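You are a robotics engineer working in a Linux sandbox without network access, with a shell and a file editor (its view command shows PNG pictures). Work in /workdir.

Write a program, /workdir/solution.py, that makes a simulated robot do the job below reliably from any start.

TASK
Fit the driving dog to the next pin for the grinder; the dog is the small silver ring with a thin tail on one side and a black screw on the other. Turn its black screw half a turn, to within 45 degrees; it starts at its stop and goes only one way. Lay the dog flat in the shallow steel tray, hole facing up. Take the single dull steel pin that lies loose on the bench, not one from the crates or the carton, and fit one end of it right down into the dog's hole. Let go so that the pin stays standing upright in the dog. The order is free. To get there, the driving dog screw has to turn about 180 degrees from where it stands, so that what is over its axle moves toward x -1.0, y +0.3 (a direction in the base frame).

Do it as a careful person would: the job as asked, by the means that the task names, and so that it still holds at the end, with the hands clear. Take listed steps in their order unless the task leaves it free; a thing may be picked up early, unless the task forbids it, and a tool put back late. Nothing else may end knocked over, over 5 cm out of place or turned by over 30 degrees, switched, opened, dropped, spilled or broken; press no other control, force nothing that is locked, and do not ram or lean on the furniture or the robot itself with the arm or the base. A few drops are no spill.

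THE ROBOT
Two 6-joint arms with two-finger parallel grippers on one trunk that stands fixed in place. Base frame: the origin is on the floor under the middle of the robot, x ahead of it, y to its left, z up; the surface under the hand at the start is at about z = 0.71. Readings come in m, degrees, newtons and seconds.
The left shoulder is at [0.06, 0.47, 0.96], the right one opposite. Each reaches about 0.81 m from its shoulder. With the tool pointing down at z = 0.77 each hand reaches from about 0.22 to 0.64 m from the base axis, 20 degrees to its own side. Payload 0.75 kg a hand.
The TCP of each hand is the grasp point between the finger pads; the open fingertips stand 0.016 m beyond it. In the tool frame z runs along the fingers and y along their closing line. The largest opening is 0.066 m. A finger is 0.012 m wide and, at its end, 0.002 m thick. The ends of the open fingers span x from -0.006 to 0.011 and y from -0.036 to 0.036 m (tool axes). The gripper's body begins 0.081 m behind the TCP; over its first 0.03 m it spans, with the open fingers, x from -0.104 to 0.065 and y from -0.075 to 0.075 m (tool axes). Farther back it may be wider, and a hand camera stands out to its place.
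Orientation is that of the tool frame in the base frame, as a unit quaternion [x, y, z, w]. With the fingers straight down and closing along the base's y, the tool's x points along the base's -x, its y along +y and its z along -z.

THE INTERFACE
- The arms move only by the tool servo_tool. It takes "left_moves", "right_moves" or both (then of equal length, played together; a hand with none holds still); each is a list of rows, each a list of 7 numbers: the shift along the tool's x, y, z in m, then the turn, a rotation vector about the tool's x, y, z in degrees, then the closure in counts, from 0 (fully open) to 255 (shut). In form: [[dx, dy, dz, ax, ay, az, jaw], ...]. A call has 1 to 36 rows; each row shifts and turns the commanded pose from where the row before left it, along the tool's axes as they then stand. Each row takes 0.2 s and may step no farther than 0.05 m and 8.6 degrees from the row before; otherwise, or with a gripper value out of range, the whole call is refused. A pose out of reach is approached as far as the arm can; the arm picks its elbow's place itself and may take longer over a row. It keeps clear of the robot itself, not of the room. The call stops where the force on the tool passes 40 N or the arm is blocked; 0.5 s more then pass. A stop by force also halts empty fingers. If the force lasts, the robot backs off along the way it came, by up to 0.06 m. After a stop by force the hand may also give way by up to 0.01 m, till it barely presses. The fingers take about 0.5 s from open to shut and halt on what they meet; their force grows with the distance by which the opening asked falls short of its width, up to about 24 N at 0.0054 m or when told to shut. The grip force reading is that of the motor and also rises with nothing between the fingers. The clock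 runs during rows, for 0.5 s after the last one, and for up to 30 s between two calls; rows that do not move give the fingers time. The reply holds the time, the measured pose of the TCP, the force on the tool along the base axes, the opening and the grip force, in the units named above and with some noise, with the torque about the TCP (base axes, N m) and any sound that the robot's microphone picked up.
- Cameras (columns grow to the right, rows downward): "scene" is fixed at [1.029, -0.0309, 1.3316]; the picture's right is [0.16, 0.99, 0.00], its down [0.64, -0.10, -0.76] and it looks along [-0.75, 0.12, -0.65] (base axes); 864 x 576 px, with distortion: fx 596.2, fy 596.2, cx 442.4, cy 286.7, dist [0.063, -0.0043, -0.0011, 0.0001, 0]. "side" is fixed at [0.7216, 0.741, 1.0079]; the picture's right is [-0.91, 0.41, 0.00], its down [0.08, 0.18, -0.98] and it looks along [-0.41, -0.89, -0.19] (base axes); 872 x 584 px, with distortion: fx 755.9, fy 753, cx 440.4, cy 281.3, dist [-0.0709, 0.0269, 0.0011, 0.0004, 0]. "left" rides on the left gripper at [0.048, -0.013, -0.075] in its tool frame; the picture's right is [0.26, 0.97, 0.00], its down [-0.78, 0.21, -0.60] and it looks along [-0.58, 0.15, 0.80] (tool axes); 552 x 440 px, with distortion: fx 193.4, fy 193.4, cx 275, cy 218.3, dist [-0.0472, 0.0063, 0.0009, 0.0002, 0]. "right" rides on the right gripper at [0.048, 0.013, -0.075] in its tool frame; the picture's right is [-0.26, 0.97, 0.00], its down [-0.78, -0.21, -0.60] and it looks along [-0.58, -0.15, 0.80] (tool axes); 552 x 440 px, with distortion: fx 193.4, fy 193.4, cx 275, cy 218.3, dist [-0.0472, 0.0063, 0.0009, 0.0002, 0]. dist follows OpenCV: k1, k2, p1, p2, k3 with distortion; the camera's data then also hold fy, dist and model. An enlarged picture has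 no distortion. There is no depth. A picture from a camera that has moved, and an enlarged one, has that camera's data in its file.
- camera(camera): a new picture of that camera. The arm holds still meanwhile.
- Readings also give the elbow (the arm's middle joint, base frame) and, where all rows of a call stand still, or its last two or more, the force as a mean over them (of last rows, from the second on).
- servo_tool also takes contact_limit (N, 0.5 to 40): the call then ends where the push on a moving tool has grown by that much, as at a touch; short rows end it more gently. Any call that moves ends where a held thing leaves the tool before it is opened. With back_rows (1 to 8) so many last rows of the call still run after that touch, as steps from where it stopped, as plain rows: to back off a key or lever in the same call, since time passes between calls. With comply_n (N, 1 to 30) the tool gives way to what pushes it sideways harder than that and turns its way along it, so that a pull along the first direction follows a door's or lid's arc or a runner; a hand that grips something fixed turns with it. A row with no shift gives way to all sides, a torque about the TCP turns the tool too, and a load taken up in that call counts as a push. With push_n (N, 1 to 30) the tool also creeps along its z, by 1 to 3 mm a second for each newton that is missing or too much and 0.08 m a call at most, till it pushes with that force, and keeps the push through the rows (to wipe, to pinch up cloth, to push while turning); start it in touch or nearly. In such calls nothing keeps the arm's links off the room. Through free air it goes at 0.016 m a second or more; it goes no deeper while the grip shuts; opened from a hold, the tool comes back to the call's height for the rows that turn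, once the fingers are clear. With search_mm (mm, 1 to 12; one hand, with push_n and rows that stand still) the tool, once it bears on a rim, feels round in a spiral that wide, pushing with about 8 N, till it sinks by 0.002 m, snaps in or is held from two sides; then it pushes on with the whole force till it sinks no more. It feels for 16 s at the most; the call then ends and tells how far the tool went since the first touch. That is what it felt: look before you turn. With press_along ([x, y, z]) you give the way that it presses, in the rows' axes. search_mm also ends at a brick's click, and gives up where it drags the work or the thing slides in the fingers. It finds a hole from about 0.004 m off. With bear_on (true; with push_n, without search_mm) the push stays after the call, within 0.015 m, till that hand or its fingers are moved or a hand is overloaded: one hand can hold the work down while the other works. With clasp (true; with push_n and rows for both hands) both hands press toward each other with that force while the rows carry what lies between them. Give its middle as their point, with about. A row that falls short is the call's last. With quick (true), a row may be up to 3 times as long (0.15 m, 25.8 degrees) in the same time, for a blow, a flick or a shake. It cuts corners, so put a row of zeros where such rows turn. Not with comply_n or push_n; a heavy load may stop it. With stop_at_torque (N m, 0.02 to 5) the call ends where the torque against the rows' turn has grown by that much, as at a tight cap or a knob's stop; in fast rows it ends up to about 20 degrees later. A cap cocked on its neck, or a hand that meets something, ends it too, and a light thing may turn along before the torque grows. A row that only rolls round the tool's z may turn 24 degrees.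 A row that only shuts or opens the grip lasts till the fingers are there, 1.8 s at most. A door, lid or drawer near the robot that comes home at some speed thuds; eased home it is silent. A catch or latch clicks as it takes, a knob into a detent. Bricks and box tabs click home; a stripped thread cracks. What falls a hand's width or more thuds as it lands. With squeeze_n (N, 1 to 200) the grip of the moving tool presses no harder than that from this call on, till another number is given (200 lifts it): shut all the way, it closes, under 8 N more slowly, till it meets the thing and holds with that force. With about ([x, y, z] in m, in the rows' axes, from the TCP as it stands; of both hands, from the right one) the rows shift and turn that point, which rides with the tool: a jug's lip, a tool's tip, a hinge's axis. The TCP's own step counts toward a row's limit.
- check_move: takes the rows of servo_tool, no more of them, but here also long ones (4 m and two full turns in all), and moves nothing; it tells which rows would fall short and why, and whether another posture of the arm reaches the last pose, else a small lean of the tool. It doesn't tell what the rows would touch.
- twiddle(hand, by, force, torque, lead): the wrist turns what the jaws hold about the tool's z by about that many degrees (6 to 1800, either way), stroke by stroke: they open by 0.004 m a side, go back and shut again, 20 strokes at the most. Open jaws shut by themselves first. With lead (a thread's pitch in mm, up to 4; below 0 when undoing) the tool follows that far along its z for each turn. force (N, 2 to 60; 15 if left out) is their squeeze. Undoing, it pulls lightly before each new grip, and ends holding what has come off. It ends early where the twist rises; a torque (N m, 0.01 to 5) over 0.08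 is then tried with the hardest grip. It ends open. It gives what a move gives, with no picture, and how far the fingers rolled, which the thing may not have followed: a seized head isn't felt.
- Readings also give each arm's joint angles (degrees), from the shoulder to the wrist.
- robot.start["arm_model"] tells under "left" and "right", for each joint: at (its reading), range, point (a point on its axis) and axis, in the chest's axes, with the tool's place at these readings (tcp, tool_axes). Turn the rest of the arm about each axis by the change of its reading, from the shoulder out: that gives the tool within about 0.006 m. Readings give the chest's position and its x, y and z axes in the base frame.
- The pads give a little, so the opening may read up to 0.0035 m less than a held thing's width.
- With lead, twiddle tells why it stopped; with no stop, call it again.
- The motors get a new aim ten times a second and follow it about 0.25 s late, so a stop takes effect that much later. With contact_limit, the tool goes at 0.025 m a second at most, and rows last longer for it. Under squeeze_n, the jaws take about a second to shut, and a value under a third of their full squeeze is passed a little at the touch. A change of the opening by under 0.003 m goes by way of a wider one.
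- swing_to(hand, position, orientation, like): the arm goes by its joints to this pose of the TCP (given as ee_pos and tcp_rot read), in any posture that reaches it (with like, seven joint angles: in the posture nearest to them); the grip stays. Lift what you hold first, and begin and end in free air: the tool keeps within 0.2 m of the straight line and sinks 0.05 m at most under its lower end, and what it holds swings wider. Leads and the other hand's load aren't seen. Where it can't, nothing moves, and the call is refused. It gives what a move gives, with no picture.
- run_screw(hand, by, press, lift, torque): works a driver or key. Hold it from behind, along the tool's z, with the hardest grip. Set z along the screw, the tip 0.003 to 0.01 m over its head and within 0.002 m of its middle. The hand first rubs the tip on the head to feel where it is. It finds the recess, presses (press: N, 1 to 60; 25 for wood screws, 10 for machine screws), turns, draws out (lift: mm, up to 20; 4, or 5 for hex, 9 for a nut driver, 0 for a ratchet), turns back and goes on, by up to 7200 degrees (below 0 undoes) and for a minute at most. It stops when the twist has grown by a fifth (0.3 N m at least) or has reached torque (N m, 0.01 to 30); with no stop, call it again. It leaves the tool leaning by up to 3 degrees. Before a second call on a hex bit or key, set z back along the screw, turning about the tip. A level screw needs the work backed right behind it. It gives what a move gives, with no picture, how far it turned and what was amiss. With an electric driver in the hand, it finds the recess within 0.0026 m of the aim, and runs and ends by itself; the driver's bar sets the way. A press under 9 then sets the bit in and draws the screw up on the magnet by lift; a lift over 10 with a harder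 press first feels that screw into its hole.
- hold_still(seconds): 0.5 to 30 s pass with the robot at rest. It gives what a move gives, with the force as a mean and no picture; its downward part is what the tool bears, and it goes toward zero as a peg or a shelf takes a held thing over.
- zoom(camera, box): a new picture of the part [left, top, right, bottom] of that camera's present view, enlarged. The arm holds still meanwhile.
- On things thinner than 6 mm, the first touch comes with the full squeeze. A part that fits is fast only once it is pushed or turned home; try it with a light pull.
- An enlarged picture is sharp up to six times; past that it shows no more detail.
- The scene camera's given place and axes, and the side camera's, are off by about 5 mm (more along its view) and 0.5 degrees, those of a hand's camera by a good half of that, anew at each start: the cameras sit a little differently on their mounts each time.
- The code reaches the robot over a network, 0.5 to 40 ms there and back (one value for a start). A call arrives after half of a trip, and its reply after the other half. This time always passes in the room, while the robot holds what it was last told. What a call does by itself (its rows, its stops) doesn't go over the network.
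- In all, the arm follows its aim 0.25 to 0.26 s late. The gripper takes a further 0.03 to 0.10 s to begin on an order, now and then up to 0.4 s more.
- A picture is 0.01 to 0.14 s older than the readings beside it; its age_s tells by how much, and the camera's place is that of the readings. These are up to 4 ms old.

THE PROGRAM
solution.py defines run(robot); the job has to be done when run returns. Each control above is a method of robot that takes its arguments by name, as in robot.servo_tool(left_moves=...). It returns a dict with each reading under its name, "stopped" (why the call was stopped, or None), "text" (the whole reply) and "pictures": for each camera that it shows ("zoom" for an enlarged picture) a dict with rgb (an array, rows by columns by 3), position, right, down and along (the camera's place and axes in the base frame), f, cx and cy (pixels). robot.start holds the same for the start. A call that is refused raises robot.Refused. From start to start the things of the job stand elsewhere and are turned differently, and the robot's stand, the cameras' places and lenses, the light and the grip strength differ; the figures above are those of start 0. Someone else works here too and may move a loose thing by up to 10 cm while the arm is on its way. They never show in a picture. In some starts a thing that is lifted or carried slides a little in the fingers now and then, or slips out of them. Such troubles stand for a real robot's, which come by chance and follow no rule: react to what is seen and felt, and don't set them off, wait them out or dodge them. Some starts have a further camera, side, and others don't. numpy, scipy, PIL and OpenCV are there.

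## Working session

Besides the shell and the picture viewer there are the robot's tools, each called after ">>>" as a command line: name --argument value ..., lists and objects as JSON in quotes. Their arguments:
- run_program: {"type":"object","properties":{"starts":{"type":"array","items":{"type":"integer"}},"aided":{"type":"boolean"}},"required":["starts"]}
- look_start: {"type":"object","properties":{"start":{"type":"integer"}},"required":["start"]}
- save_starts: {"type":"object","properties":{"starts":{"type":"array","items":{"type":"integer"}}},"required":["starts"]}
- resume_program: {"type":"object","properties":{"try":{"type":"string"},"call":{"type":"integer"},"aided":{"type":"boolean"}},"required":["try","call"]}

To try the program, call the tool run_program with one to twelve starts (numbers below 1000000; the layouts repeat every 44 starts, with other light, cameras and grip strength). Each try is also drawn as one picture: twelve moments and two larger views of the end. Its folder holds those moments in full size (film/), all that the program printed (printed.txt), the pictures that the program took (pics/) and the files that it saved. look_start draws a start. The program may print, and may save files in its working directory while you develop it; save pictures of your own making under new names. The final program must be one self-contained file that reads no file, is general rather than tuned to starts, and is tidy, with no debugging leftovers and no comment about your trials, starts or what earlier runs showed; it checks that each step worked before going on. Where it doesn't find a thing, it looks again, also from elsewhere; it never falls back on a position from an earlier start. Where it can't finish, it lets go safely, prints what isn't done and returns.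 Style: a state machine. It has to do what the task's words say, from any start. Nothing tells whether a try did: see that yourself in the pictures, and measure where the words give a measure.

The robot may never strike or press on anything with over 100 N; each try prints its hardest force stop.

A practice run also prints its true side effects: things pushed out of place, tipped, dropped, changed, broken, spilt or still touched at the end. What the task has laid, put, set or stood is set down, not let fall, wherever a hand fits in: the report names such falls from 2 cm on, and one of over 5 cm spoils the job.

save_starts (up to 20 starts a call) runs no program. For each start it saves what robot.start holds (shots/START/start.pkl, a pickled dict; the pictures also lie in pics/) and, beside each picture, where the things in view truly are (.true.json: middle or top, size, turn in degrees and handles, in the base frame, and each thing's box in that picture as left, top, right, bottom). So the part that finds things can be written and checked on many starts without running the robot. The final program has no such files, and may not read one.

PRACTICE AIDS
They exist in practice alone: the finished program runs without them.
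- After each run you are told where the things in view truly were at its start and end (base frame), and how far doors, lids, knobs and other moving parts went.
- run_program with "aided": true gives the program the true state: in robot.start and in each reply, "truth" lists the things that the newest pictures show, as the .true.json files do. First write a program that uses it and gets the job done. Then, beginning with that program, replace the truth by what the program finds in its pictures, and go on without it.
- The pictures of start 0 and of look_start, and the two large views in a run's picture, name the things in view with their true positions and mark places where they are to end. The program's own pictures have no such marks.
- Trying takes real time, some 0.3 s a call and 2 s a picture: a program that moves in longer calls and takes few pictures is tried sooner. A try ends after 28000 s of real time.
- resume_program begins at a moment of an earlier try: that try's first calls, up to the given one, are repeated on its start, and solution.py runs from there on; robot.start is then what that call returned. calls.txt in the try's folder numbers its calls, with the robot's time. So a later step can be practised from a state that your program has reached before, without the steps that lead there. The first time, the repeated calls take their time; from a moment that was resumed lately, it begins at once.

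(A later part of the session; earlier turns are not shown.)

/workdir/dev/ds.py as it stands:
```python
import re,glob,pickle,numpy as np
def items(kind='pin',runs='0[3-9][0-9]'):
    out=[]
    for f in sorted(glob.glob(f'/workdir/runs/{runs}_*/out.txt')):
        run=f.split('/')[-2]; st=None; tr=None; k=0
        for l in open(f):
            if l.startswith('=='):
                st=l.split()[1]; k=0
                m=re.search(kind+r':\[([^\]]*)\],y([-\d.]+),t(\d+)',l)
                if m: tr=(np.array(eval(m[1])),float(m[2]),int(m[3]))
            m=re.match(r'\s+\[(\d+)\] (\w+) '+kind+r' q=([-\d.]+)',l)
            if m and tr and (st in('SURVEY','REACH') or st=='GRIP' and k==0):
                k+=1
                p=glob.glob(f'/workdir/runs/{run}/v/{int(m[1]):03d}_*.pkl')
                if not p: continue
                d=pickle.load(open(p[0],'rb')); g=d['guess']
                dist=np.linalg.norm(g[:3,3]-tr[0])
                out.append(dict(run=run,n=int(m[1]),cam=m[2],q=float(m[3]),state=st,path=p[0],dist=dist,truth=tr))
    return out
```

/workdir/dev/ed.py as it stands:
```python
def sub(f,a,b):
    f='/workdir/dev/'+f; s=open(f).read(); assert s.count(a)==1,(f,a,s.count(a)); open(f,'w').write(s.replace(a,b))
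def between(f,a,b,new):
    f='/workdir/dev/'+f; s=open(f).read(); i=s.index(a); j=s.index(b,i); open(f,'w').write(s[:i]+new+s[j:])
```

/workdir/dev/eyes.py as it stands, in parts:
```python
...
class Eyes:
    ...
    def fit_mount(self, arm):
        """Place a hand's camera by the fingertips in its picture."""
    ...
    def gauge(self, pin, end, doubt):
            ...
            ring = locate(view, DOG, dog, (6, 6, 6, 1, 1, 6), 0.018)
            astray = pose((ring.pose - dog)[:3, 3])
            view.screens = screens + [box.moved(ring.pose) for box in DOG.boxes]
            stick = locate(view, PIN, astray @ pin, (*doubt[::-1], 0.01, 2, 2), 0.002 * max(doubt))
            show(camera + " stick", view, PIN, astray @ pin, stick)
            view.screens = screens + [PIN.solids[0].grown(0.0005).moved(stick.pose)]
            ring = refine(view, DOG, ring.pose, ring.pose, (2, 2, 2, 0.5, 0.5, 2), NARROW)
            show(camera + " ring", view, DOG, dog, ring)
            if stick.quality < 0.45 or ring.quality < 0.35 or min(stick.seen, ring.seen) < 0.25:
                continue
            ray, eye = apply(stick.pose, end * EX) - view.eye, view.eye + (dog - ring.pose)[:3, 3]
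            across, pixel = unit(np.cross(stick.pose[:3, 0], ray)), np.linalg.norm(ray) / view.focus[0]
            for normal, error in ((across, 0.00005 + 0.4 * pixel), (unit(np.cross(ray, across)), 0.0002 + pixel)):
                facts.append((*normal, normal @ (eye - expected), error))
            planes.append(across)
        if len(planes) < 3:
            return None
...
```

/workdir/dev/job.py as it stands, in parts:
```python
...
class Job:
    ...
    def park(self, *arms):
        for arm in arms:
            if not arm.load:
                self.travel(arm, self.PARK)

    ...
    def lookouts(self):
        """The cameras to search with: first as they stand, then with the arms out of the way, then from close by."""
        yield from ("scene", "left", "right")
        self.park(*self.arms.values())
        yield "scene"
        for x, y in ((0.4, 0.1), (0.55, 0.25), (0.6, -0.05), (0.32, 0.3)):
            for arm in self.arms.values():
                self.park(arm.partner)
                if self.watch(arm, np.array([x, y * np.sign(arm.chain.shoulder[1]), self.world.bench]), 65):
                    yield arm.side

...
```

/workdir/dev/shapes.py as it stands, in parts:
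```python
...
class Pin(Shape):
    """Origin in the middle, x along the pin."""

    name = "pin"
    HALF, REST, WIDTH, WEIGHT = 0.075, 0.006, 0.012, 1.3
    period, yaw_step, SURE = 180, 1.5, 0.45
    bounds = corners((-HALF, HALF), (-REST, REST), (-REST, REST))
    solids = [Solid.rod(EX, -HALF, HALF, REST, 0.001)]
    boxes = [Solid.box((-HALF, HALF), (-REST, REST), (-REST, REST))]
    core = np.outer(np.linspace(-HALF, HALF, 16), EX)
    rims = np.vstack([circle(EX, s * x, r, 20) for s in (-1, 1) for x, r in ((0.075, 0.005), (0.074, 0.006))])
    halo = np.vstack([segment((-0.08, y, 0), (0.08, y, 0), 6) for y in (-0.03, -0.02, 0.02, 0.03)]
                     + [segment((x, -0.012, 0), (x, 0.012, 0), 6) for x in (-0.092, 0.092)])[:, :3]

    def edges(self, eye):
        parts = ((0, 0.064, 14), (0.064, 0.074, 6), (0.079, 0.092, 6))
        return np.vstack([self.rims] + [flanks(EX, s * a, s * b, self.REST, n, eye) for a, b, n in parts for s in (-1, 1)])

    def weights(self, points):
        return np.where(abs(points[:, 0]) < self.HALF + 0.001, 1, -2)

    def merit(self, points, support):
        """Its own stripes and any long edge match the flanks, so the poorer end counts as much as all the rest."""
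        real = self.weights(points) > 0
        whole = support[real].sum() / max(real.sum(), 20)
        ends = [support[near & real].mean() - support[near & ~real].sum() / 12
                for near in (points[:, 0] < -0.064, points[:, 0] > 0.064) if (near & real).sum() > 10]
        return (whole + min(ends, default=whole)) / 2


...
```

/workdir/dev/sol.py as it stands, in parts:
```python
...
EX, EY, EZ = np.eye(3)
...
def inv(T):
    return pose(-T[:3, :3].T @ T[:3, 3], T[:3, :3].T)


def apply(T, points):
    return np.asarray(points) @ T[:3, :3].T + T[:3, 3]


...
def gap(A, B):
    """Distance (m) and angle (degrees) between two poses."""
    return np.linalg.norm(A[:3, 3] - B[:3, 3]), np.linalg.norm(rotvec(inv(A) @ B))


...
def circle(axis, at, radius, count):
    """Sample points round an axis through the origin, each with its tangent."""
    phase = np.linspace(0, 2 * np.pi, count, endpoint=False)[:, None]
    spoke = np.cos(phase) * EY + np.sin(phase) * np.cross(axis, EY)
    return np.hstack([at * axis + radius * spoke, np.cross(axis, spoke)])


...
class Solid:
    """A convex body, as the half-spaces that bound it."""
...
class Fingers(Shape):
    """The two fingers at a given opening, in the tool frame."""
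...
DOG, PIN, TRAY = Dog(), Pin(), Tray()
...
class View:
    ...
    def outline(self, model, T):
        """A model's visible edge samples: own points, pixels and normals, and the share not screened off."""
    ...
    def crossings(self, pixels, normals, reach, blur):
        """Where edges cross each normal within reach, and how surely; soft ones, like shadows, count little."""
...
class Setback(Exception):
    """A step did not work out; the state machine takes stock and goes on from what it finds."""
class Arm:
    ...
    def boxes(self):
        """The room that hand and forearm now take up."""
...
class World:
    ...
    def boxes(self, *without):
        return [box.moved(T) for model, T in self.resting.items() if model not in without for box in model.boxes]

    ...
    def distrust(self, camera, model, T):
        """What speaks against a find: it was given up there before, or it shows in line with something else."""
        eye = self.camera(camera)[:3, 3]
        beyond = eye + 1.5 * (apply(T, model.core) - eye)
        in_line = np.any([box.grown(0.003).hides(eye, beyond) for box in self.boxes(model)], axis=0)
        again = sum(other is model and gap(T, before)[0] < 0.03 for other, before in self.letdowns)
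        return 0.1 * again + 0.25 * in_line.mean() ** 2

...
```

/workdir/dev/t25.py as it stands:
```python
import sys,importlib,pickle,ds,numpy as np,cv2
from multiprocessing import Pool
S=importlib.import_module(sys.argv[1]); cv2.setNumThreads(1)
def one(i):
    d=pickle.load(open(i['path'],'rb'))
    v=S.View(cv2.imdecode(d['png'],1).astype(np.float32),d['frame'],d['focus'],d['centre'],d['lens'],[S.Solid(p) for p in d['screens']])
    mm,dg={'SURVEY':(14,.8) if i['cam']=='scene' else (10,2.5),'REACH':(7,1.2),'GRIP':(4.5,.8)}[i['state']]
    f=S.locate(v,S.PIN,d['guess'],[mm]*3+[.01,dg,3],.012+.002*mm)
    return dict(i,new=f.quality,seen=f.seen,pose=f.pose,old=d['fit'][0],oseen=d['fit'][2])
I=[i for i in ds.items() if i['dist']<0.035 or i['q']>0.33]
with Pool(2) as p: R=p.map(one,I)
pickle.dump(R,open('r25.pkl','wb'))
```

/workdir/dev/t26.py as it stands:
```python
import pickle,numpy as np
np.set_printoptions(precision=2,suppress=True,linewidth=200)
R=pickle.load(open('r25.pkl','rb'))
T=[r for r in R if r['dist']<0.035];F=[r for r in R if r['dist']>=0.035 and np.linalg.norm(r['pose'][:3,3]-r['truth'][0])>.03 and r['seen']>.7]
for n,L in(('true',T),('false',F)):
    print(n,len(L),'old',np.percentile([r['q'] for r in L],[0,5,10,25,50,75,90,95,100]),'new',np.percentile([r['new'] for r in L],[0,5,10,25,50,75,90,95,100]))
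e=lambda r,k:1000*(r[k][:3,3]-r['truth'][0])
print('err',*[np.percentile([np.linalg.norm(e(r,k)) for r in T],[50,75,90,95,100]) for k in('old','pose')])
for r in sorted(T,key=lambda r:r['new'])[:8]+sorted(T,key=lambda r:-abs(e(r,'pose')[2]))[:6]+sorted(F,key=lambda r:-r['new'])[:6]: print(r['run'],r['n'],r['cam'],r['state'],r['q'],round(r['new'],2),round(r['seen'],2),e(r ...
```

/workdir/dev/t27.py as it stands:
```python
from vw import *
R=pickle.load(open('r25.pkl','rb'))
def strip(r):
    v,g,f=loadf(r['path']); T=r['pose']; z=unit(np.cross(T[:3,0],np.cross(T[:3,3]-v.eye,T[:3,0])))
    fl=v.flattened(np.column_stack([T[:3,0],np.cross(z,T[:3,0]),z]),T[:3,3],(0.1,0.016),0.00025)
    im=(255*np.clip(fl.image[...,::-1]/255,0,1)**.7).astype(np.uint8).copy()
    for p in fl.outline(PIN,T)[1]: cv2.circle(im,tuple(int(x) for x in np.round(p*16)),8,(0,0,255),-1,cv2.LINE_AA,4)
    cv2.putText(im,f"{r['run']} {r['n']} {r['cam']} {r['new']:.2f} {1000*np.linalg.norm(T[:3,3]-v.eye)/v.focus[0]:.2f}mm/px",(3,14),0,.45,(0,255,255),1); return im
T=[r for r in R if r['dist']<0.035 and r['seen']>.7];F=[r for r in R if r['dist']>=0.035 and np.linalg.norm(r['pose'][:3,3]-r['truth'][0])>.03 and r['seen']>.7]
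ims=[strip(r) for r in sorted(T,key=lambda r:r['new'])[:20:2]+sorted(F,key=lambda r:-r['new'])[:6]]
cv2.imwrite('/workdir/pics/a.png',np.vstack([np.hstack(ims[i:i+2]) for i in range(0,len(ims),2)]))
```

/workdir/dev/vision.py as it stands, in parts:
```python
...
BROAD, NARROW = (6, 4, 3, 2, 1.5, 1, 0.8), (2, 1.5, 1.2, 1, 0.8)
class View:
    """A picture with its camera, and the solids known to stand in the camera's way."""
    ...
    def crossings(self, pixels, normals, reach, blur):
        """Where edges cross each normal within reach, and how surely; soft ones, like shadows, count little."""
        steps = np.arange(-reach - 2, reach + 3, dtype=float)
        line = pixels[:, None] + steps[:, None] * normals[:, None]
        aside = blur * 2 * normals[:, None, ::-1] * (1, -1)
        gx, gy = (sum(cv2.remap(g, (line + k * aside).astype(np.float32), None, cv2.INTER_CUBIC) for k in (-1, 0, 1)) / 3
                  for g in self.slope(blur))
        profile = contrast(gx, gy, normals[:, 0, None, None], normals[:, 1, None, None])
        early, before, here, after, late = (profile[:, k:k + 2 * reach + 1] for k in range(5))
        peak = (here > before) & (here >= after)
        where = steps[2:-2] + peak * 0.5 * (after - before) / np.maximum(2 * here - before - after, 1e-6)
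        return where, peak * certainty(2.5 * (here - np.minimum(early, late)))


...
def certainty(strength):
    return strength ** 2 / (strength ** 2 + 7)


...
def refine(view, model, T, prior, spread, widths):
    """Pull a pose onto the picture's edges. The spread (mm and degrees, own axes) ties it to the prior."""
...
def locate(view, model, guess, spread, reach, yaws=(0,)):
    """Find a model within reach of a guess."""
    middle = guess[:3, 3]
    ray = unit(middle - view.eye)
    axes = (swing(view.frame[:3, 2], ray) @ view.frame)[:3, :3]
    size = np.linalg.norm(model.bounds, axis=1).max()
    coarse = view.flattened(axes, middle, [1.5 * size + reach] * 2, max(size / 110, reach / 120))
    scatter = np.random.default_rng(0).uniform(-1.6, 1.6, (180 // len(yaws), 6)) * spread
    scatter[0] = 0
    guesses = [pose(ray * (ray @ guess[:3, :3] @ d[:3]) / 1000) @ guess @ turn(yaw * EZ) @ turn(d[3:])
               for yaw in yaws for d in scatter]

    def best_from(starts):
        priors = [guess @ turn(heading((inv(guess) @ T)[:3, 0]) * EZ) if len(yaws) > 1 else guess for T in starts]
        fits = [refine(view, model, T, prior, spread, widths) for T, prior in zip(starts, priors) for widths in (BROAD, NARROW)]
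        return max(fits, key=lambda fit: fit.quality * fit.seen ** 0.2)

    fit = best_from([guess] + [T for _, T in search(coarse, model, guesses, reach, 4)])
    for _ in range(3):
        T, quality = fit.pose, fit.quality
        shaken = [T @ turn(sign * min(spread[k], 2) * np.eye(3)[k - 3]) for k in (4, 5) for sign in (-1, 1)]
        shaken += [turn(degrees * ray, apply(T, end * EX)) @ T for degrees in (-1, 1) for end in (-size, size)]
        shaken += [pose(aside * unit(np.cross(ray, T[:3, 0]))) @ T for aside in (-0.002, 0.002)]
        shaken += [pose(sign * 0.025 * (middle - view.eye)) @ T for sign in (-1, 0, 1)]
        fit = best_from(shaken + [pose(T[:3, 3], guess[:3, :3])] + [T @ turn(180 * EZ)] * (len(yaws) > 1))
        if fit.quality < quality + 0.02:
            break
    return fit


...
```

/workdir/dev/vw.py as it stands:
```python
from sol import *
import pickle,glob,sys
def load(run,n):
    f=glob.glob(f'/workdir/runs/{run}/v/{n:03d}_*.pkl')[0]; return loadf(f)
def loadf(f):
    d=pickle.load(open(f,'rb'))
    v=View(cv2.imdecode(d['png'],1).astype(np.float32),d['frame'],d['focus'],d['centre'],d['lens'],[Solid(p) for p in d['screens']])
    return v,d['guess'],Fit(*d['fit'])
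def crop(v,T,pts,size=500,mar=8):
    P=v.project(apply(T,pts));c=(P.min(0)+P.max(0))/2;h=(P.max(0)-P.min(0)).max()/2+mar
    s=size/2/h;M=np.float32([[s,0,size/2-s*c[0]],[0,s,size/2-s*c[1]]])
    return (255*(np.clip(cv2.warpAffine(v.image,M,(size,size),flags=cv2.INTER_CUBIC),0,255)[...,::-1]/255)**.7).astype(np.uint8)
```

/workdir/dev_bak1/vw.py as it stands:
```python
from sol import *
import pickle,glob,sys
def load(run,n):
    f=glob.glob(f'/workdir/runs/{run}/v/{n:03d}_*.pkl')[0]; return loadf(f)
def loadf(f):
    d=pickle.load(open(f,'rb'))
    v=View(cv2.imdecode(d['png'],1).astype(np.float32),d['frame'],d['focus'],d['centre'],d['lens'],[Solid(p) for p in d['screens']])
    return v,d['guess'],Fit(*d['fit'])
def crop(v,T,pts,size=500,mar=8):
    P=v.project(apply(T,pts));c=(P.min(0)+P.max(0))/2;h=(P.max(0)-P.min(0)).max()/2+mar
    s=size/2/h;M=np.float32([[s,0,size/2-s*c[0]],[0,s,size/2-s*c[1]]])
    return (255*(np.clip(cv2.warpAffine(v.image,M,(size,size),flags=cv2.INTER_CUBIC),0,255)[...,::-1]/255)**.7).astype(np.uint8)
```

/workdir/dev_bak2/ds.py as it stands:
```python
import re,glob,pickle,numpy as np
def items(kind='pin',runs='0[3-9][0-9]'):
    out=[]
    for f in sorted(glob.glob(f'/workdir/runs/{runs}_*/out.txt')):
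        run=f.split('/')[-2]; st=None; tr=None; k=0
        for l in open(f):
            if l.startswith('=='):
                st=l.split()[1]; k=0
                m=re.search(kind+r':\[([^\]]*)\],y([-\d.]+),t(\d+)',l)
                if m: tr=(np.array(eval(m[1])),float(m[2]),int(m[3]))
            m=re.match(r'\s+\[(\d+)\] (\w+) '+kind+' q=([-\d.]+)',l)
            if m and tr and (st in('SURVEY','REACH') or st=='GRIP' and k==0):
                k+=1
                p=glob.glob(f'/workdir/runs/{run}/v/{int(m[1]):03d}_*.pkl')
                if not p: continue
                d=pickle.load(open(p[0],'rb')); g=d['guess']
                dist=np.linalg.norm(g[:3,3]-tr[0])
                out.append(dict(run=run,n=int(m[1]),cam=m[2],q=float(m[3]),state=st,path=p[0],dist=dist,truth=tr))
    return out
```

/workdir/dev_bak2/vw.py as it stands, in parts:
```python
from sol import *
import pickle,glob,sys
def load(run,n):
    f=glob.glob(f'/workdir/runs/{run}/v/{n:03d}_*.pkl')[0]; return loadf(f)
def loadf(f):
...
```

View /workdir/pics/a.png

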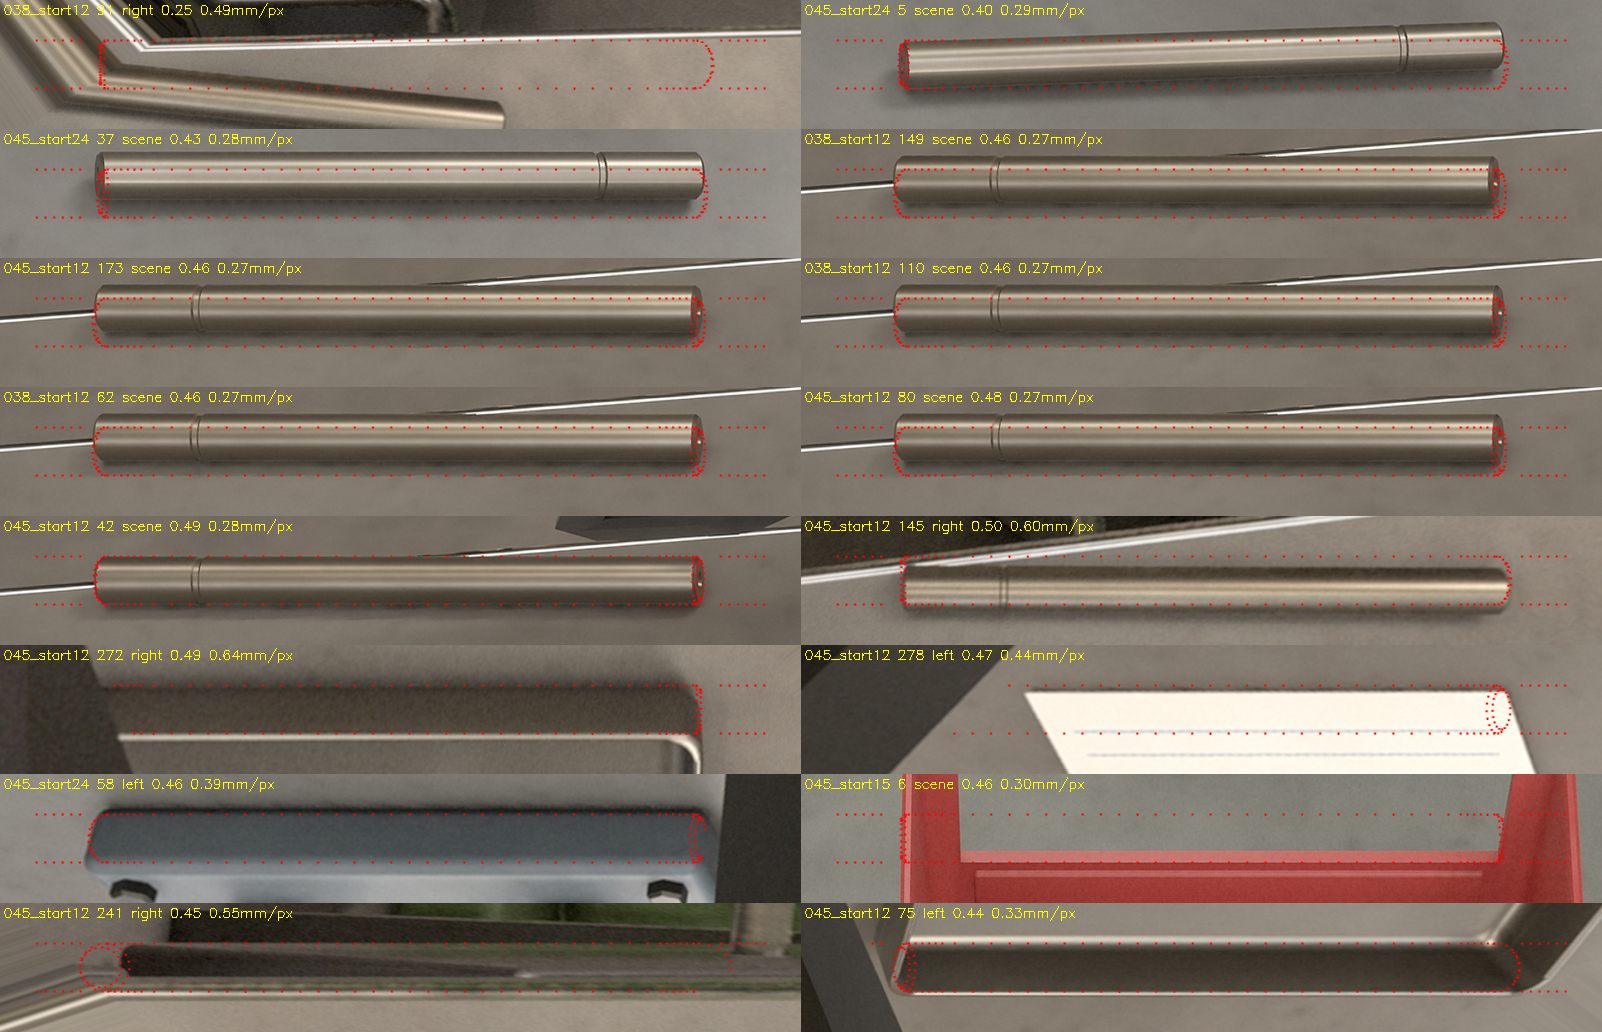

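```bash
cd /workdir/dev; cat > t28.py <<'E'
from vw import *
import sol
R=pickle.load(open('r25.pkl','rb'))
sol.certainty=lambda s:s
def parts(v,T):
    pts,px,nr,seen=v.outline(PIN,T)
    w,s=v.crossings(px,nr,3,1.0); sup=(s*(abs(w)<1.2)).max(1)
    x=pts[:,0]; side=np.sign(pts@np.cross(EX,apply(inv(T),v.eye)))
    m=lambda k: np.percentile(sup[k],60) if k.sum()>3 else np.nan
    return sorted([m((abs(x)<.0739)&(side==s)) for s in(-1,1)])+sorted([m((x*s>.0739)&(x*s<.076)) for s in(-1,1)])
for r in R:
    if (r['run'][-2:],r['n']) in [('24',37),('12',173),('12',42),('12',145),('12',272),('12',278),('24',58),('15',6)]:
        print(r['run'],r['n'],r['cam'],np.round(parts(loadf(r['path'])[0],r['pose']),1))
for cam in (['scene'],['left','right']):
    A=np.array([parts(loadf(r['path'])[0],r['pose']) for r in R if r['dist']<.035 and r['new']>.55 and r['cam'] in cam])
    print(cam,len(A)); print(np.nanpercentile(A,[5,25,50,75],axis=0).round(1))
E
python3 t28.py
```

```text
038_start12 42 scene [ nan 22.7  nan  1.1]
045_start12 42 scene [ 0.  55.1 21.2 49.4]
045_start12 145 right [ 1.7 38.8  8.7 14. ]
045_start12 173 scene [20.3 96.7  0.   2.5]
045_start12 272 right [ 9.8 88.7  nan  2.2]
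045_start12 278 left [14.  37.3  nan  0. ]
045_start15 6 scene [ 0.  55.5 10.  38.3]
045_start24 37 scene [ 7.9 44.7  0.   1.7]
045_start24 58 left [ 7.9 14.5  0.  29.1]
['scene'] 31
[[ 1.1 32.2 15.  31.5]
 [ 3.2 46.7 22.6 40.5]
 [ 4.6 54.9 26.8 46.5]
 [ 9.  57.9 30.3 48.1]]
['left', 'right'] 64
[[ 5.4 19.1  9.4 18.9]
 [14.  26.  13.6 24.3]
 [20.9 30.5 19.3 32.1]
 [29.1 40.1 29.  46.4]]
```

```bash
cd /workdir/dev; python3 - <<'E'
from ed import *
sub('vision.py','certainty(2.5 * (here - np.minimum(early, late)))','certainty(1.3 * (here - np.minimum(early, late)))')
sub('shapes.py','for near in (points[:, 0] < -0.064, points[:, 0] > 0.064) if (near & real).sum() > 10]','for near in (points[:, 0] < -0.0735, points[:, 0] > 0.0735) if (near & real).sum() > 6]')
sub('shapes.py','parts = ((0, 0.064, 14), (0.064, 0.074, 6), (0.079, 0.092, 6))','parts = ((0, 0.074, 18), (0.079, 0.092, 6))')
E
python3 build.py; time OMP_NUM_THREADS=1 python3 t25.py sol 2>&1 | tail -3; python3 t26.py; python3 t27.py
```

```text
true 131 old [0.08 0.34 0.41 0.55 0.65 0.77 0.84 0.85 0.91] new [0.19 0.37 0.38 0.46 0.57 0.66 0.72 0.75 0.84]
false 86 old [0.34 0.35 0.36 0.4  0.47 0.55 0.6  0.62 0.66] new [0.06 0.13 0.15 0.21 0.27 0.31 0.34 0.36 0.45]
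err [ 7.2  11.35 18.02 21.14 46.96] [ 5.74  8.14 11.3  14.19 29.19]
038_start12 91 right SURVEY 0.08 0.19 0.69 [-8. 28.  3.]
038_start12 154 left SURVEY 0.29 0.34 0.57 [-10.   6.   2.]
038_start12 115 left SURVEY 0.34 0.36 0.58 [-17.   3.  -5.]
045_start12 200 left SURVEY 0.3 0.36 0.57 [-17.   7.  -0.]
038_start12 70 scene SURVEY 0.61 0.37 1.0 [5. 1. 1.]
045_start12 150 scene SURVEY 0.6 0.37 1.0 [ 8. -1. -0.]
038_start12 41 scene SURVEY 0.4 0.37 1.0 [5. 1. 1.]
045_start12 137 scene SURVEY 0.59 0.37 1.0 [ 8. -1.  1.]
045_start15 5 scene SURVEY 0.28 0.41 1.0 [-16.  15. -20.]
045_start12 177 left SURVEY 0.61 0.51 1.0 [  3. -15. -14.]
038_start12 93 right SURVEY 0.23 0.41 0.6 [ -2. -16.  12.]
045_start12 115 left SURVEY 0.59 0.5 0.94 [  4. -11. -10.]
045_start12 239 right SURVEY 0.71 0.51 1.0 [-0. -3. -8.]
045_start24 37 scene SURVEY 0.41 0.58 1.0 [-1. -4.  7.]
045_start12 272 right SURVEY 0.66 0.45 0.76 [240.  83.  21.]
045_start15 33 scene SURVEY 0.45 0.45 1.0 [ 133. -226.   26.]
045_start15 6 scene SURVEY 0.51 0.42 1.0 [ 116. -232.   -1.]
045_start12 237 left SURVEY 0.56 0.39 0.88 [359. 154.  14.]
045_start12 241 right SURVEY 0.57 0.36 0.86 [-20. 281. -18.]
045_start12 193 left SURVEY 0.58 0.36 0.88 [360. 154.  15.]
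real	3m6.453s
user	5m59.050s
sys	0m5.200s
```

View /workdir/pics/a.png

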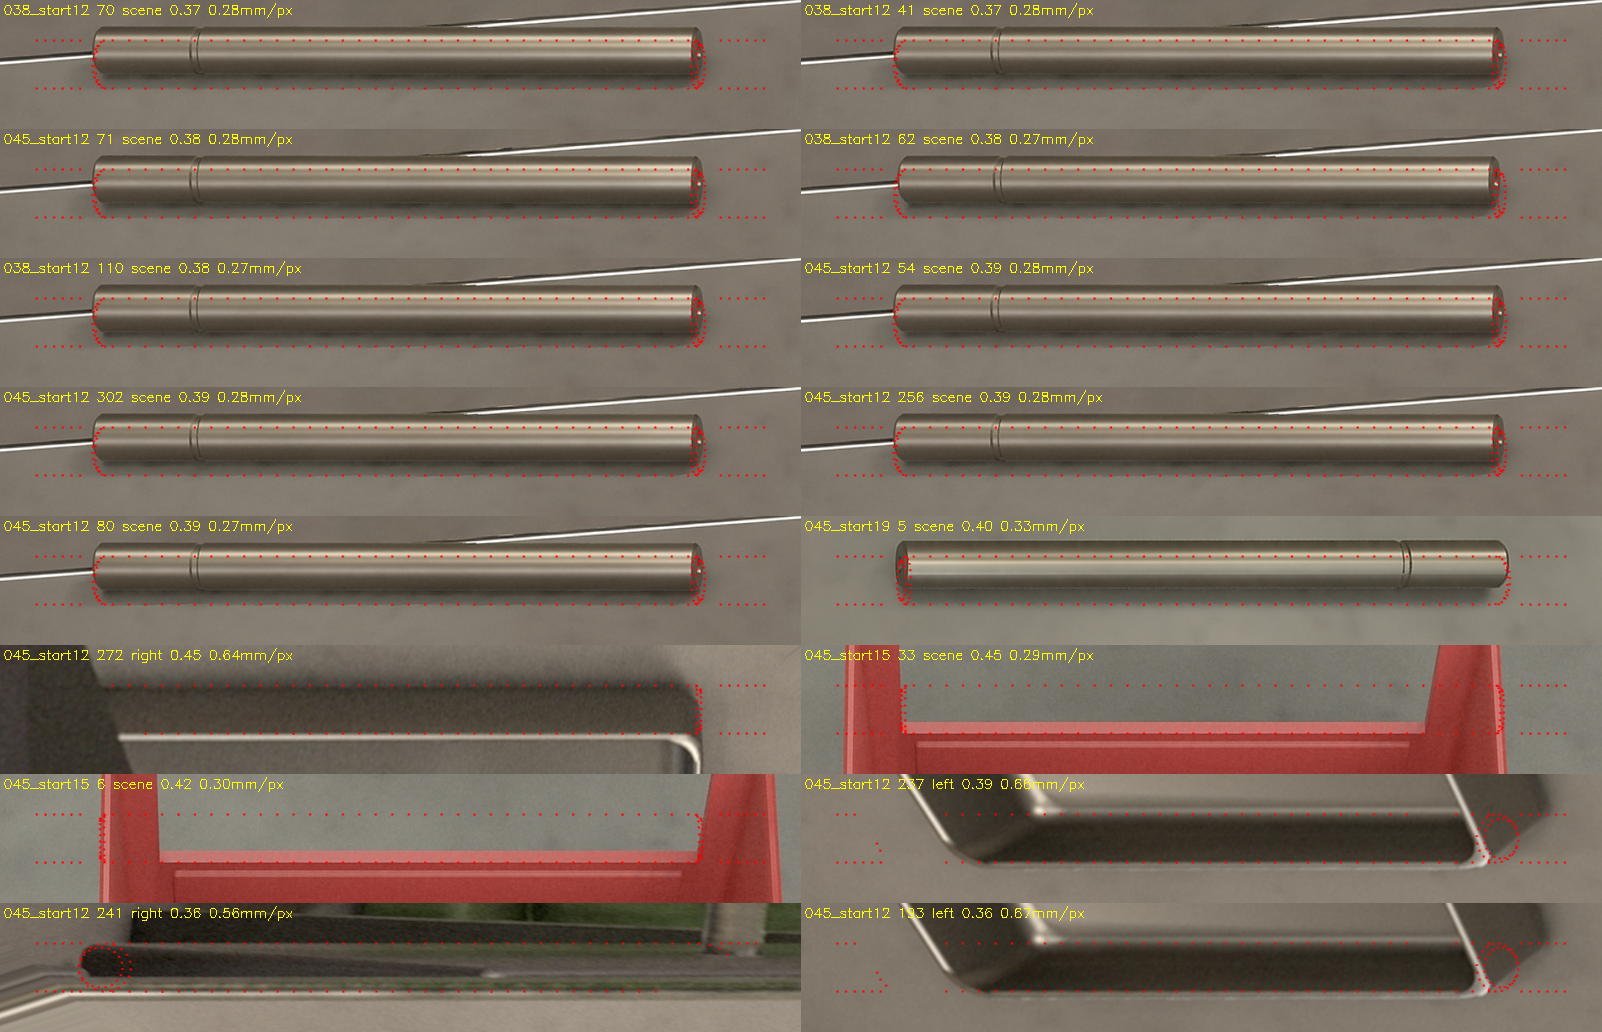

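```bash
cd /workdir/dev; python3 - <<'E'
from ed import *
sub('vision.py','for aside in (-0.002, 0.002)]','for aside in (-0.0036, -0.0018, 0.0018, 0.0036)]')
sub('eyes.py','for box in self.boxes(model)], axis=0)','for box in self.boxes(model) + self.bins], axis=0)')
E
python3 build.py; time OMP_NUM_THREADS=1 python3 t25.py sol 2>&1 | tail -3; python3 t26.py | head -11
cat > t29.py <<'E'
import sol,sol_old,glob,pickle,re,cv2,numpy as np,collections,ds
from multiprocessing import Pool
cv2.setNumThreads(1)
false={i['path'] for i in ds.items('dog','0[2-9][0-9]') if i['dist']>.06}
def one(p):
    d=pickle.load(open(p,'rb')); kind=p.split('_')[-1][:-4]; S=sol
    m={'dog':S.DOG,'ring':S.DOG,'tray':S.TRAY,'stick':S.PIN,'pin':S.PIN,'fingers':S.Fingers(.066)}[kind]
    v=S.View(cv2.imdecode(d['png'],1).astype(np.float32),d['frame'],d['focus'],d['centre'],d['lens'],[S.Solid(q) for q in d['screens']])
    T=d['fit'][0]; f=S.refine(v,m,T,T,(3,3,3,1,1,1),S.NARROW)
    return ('scene ' if 'scene' in p else 'hand ')+kind+(' false' if p in false else ''),d['fit'][1],f.quality,1000*S.gap(T,f.pose)[0]
lying={i['path'] for i in ds.items()}
P=[p for p in glob.glob('/workdir/runs/0[34][58]_*/v/*.pkl') if p not in lying]+list(false)
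with Pool(2) as p: R=p.map(one,P)
D=collections.defaultdict(list)
for k,*r in R: D[k].append(r)
for k in sorted(D):
    A=np.array(D[k]); print(k,len(A),*[np.percentile(A[:,i],[0,5,50,95,100]) for i in range(3)])
E
OMP_NUM_THREADS=1 python3 t29.py
```

```text
true 131 old [0.08 0.34 0.41 0.55 0.65 0.77 0.84 0.85 0.91] new [0.19 0.41 0.48 0.51 0.57 0.66 0.72 0.75 0.84]
false 86 old [0.34 0.35 0.36 0.4  0.47 0.55 0.6  0.62 0.66] new [0.06 0.13 0.15 0.22 0.27 0.3  0.34 0.36 0.45]
err [ 7.2  11.35 18.02 21.14 46.96] [ 4.21  7.63 11.28 14.2  29.12]
038_start12 91 right SURVEY 0.08 0.19 0.69 [-8. 28.  3.]
045_start15 5 scene SURVEY 0.28 0.27 1.0 [-12.  11. -16.]
038_start12 154 left SURVEY 0.29 0.34 0.57 [-10.   6.   2.]
038_start12 115 left SURVEY 0.34 0.35 0.61 [-21.   7.  -4.]
045_start12 200 left SURVEY 0.3 0.36 0.57 [-17.   7.  -0.]
038_start8 24 right REACH 0.65 0.38 0.96 [2. 3. 1.]
038_start12 93 right SURVEY 0.23 0.41 0.6 [ -2. -16.  12.]
038_start8 5 scene SURVEY 0.47 0.41 1.0 [ 4. -3.  0.]
hand dog 296 [0.16 0.53 0.68 0.78 0.86] [0.13 0.52 0.66 0.77 0.86] [0.   0.   0.02 0.24 1.22]
hand dog false 9 [0.2  0.2  0.22 0.28 0.32] [0.13 0.13 0.17 0.25 0.26] [0.37 0.37 0.85 1.04 1.08]
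hand fingers 40 [0.67 0.69 0.77 0.83 0.83] [0.63 0.67 0.75 0.81 0.82] [0.01 0.02 0.15 0.22 0.26]
hand pin 44 [0.36 0.59 0.78 0.9  0.94] [0.13 0.25 0.7  0.86 0.87] [0.   0.01 0.1  1.03 1.19]
hand ring 136 [0.47 0.55 0.67 0.8  0.88] [0.43 0.53 0.65 0.78 0.88] [0.   0.   0.04 0.18 0.41]
hand stick 136 [0.   0.67 0.77 0.85 0.91] [0.   0.55 0.71 0.87 0.94] [0.   0.11 0.79 1.86 2.41]
hand tray 78 [0.   0.5  0.67 0.86 0.93] [0.   0.46 0.64 0.83 0.91] [0.   0.02 0.18 2.36 4.41]
scene dog 43 [0.65 0.7  0.75 0.82 0.82] [0.63 0.68 0.74 0.81 0.82] [0.   0.01 0.1  0.4  0.58]
scene dog false 10 [0.14 0.14 0.16 0.2  0.22] [0.11 0.11 0.16 0.19 0.21] [0.08 0.11 0.28 0.61 0.63]
scene pin 1 [0.7 0.7 0.7 0.7 0.7] [0.58 0.58 0.58 0.58 0.58] [0.63 0.63 0.63 0.63 0.63]
scene ring 78 [0.59 0.69 0.76 0.83 0.85] [0.58 0.67 0.75 0.82 0.84] [0.   0.01 0.08 0.54 0.84]
scene stick 78 [0.   0.67 0.81 0.92 0.96] [0.   0.42 0.72 0.88 0.96] [0.   0.12 0.45 1.22 1.77]
scene tray 26 [0.14 0.23 0.69 0.79 0.82] [0.1  0.21 0.65 0.75 0.8 ] [0.01 0.04 0.13 1.17 1.72]
real	3m22.625s
user	6m34.425s
sys	0m4.091s
```

```bash
cd /workdir/dev; cat > t30.py <<'E'
from vw import *
import ds
lying={i['path'] for i in ds.items()}
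P=[p for p in glob.glob('/workdir/runs/0[34][58]_*/v/*.pkl') if p not in lying and ('pin' in p or 'stick' in p)]+glob.glob('/workdir/runs/038_start8/v/024*.pkl')
R=[]
for p in P:
    v,g,f=loadf(p); n=refine(v,PIN,f.pose,f.pose,(3,3,3,1,1,1),NARROW)
    if n.seen>.25 and n.quality<.5: R.append((n.quality,f.quality,p,n))
R.sort(key=lambda r:r[0]); print(len(P),len(R)); ims=[]
for q,q0,p,n in R[:12]:
    v=loadf(p)[0]; im=(255*np.clip(v.image[...,::-1]/255,0,1)**.7).astype(np.uint8).copy()
    for x in v.outline(PIN,n.pose)[1]: cv2.circle(im,tuple(int(k) for k in np.round(x*16)),20,(0,0,255),-1,cv2.LINE_AA,4)
    im=cv2.resize(im,(400,320),interpolation=cv2.INTER_AREA); cv2.putText(im,f"{p[14:-4]} {q0:.2f} {q:.2f}",(3,14),0,.45,(0,255,255),1); ims.append(im)
cv2.imwrite('/workdir/pics/a.png',np.vstack([np.hstack(ims[i:i+4]) for i in range(0,len(ims),4)]))
E
python3 t30.py
```

```text
260 11Traceback (most recent call last):
  File "/workdir/dev/t30.py", line 14, in <module>
    cv2.imwrite('/workdir/pics/a.png',np.vstack([np.hstack(ims[i:i+4]) for i in range(0,len(ims),4)]))
                                      ~~~~~~~~~^^^^^^^^^^^^^^^^^^^^^^^^^^^^^^^^^^^^^^^^^^^^^^^^^^^^^^
    return _nx.concatenate(arrs, 0, dtype=dtype, casting=casting)
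           ~~~~~~~~~~~~~~~^^^^^^^^^^^^^^^^^^^^^^^^^^^^^^^^^^^^^^^
ValueError: all the input array dimensions except for the concatenation axis must match exactly, but along dimension 1, the array at index 0 has size 1600 and the array at index 2 has size 1200
```

View /workdir/pics/a.png

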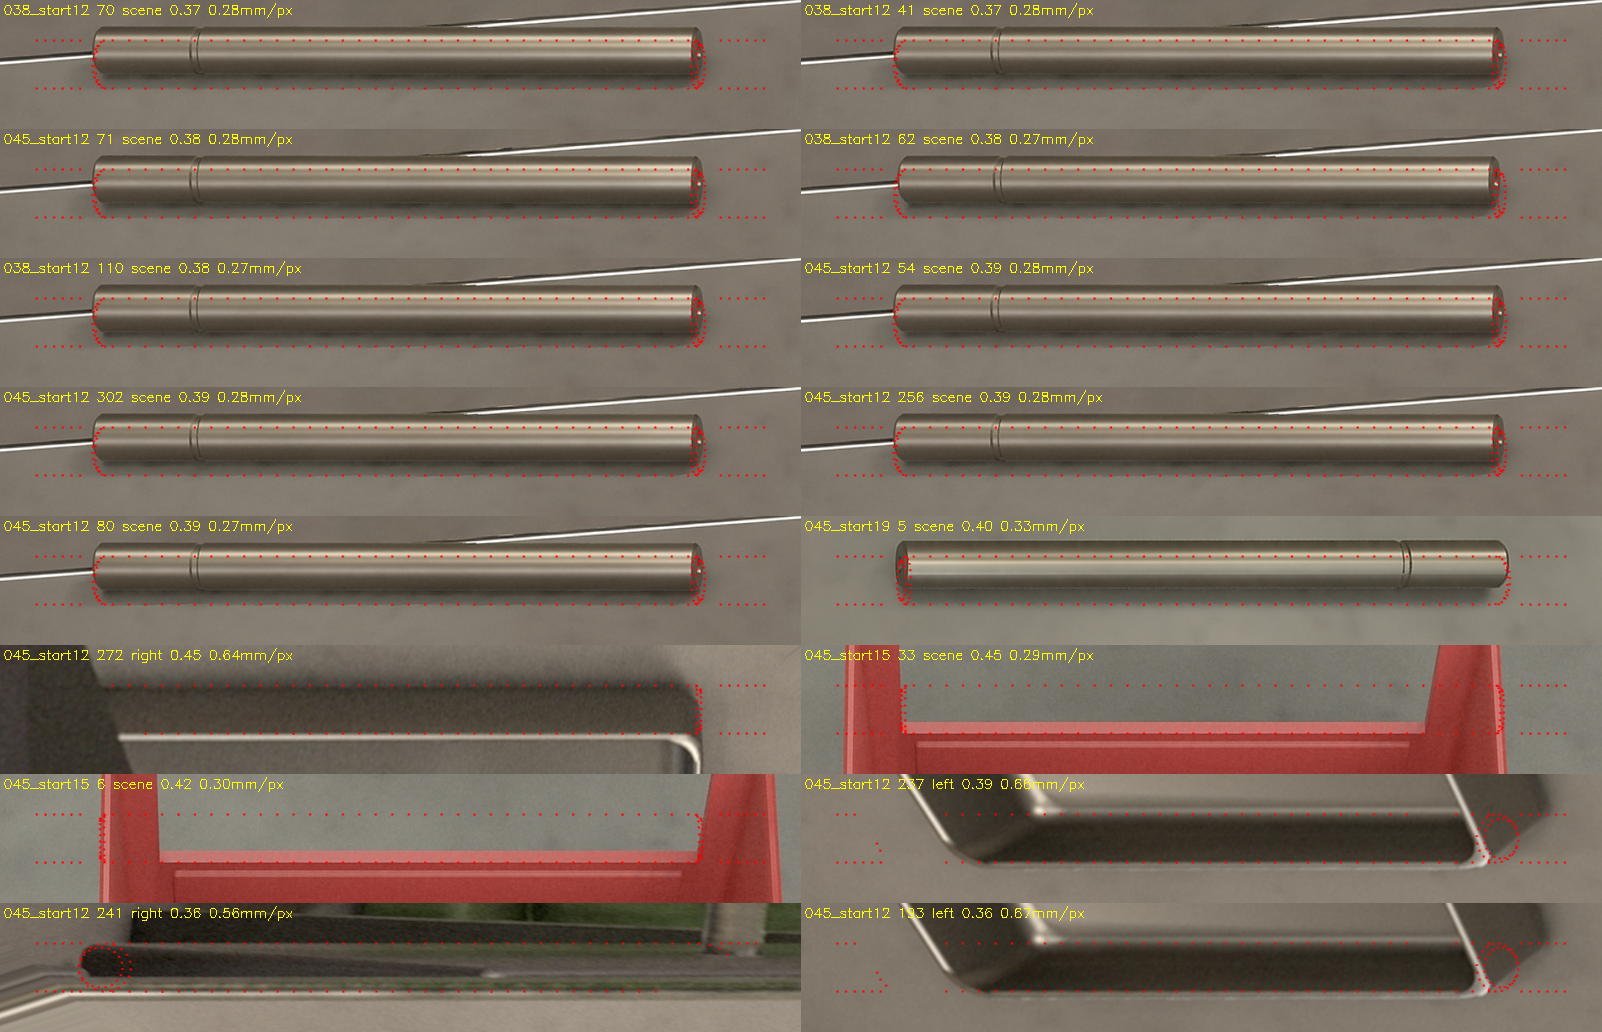

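```bash
cd /workdir/dev; sed -i 's/R\[:12\]/R[:8]/' t30.py; python3 t30.py
```

```text
260 11
```

View /workdir/pics/a.png

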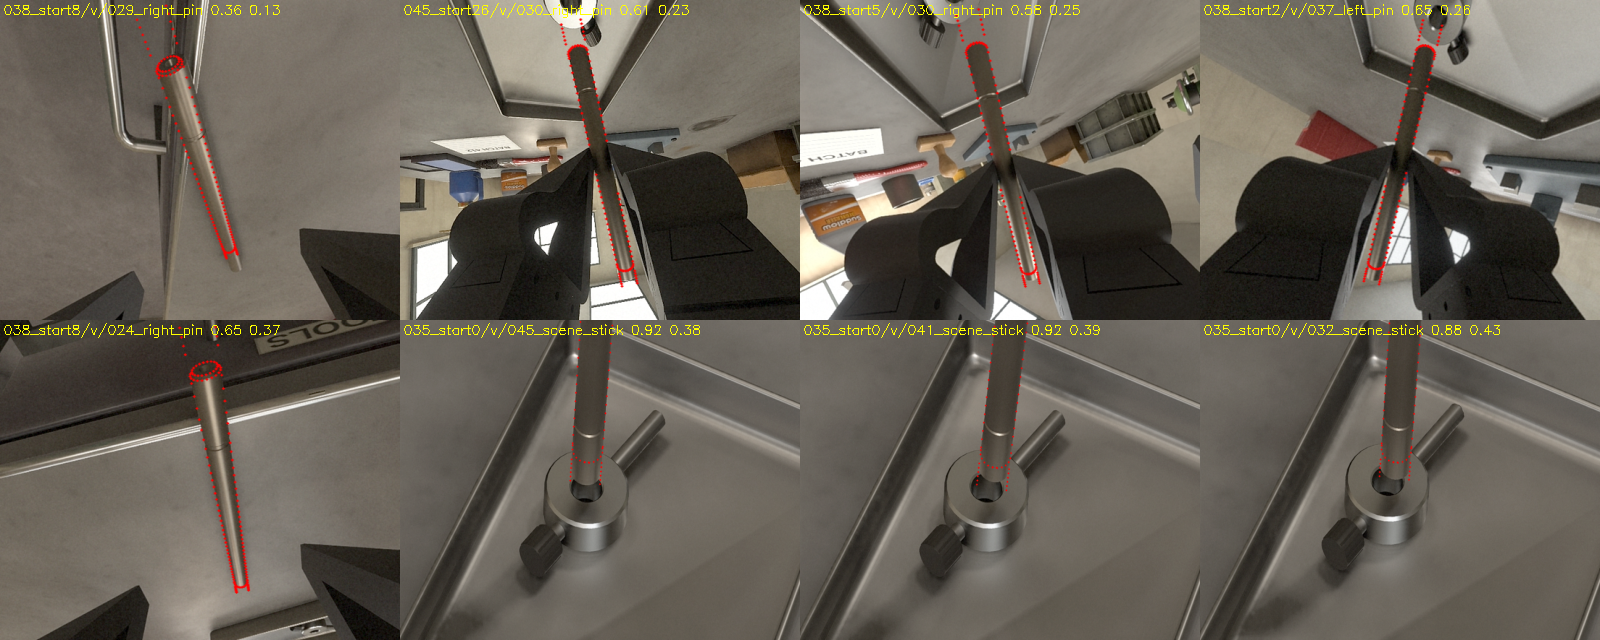

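```bash
cd /workdir/dev; python3 - <<'E'
from ed import *
sub('shapes.py','''1.3
    period, yaw_step, SURE = 180, 1.5, 0.45''','''1.3
    period, yaw_step, SURE = 180, 1.5, 0.36''')
sub('shapes.py','SURE = 180, 1.5, 0.45','SURE = 180, 1.5, 0.42')
sub('eyes.py','stick.quality < 0.45','stick.quality < 0.4')
sub('job.py','''        for arm in self.arms.values():
            self.eyes.fit_mount(arm)
''','''        unplaced = [arm for arm in self.arms.values() if not self.eyes.fit_mount(arm)]
        self.park(*unplaced)
        if not all([self.eyes.fit_mount(arm) for arm in unplaced]):
            raise Setback("a hand's camera doesn't show its fingertips; its given place has to do")
''')
E
python3 build.py
```

```text
(no output)
```

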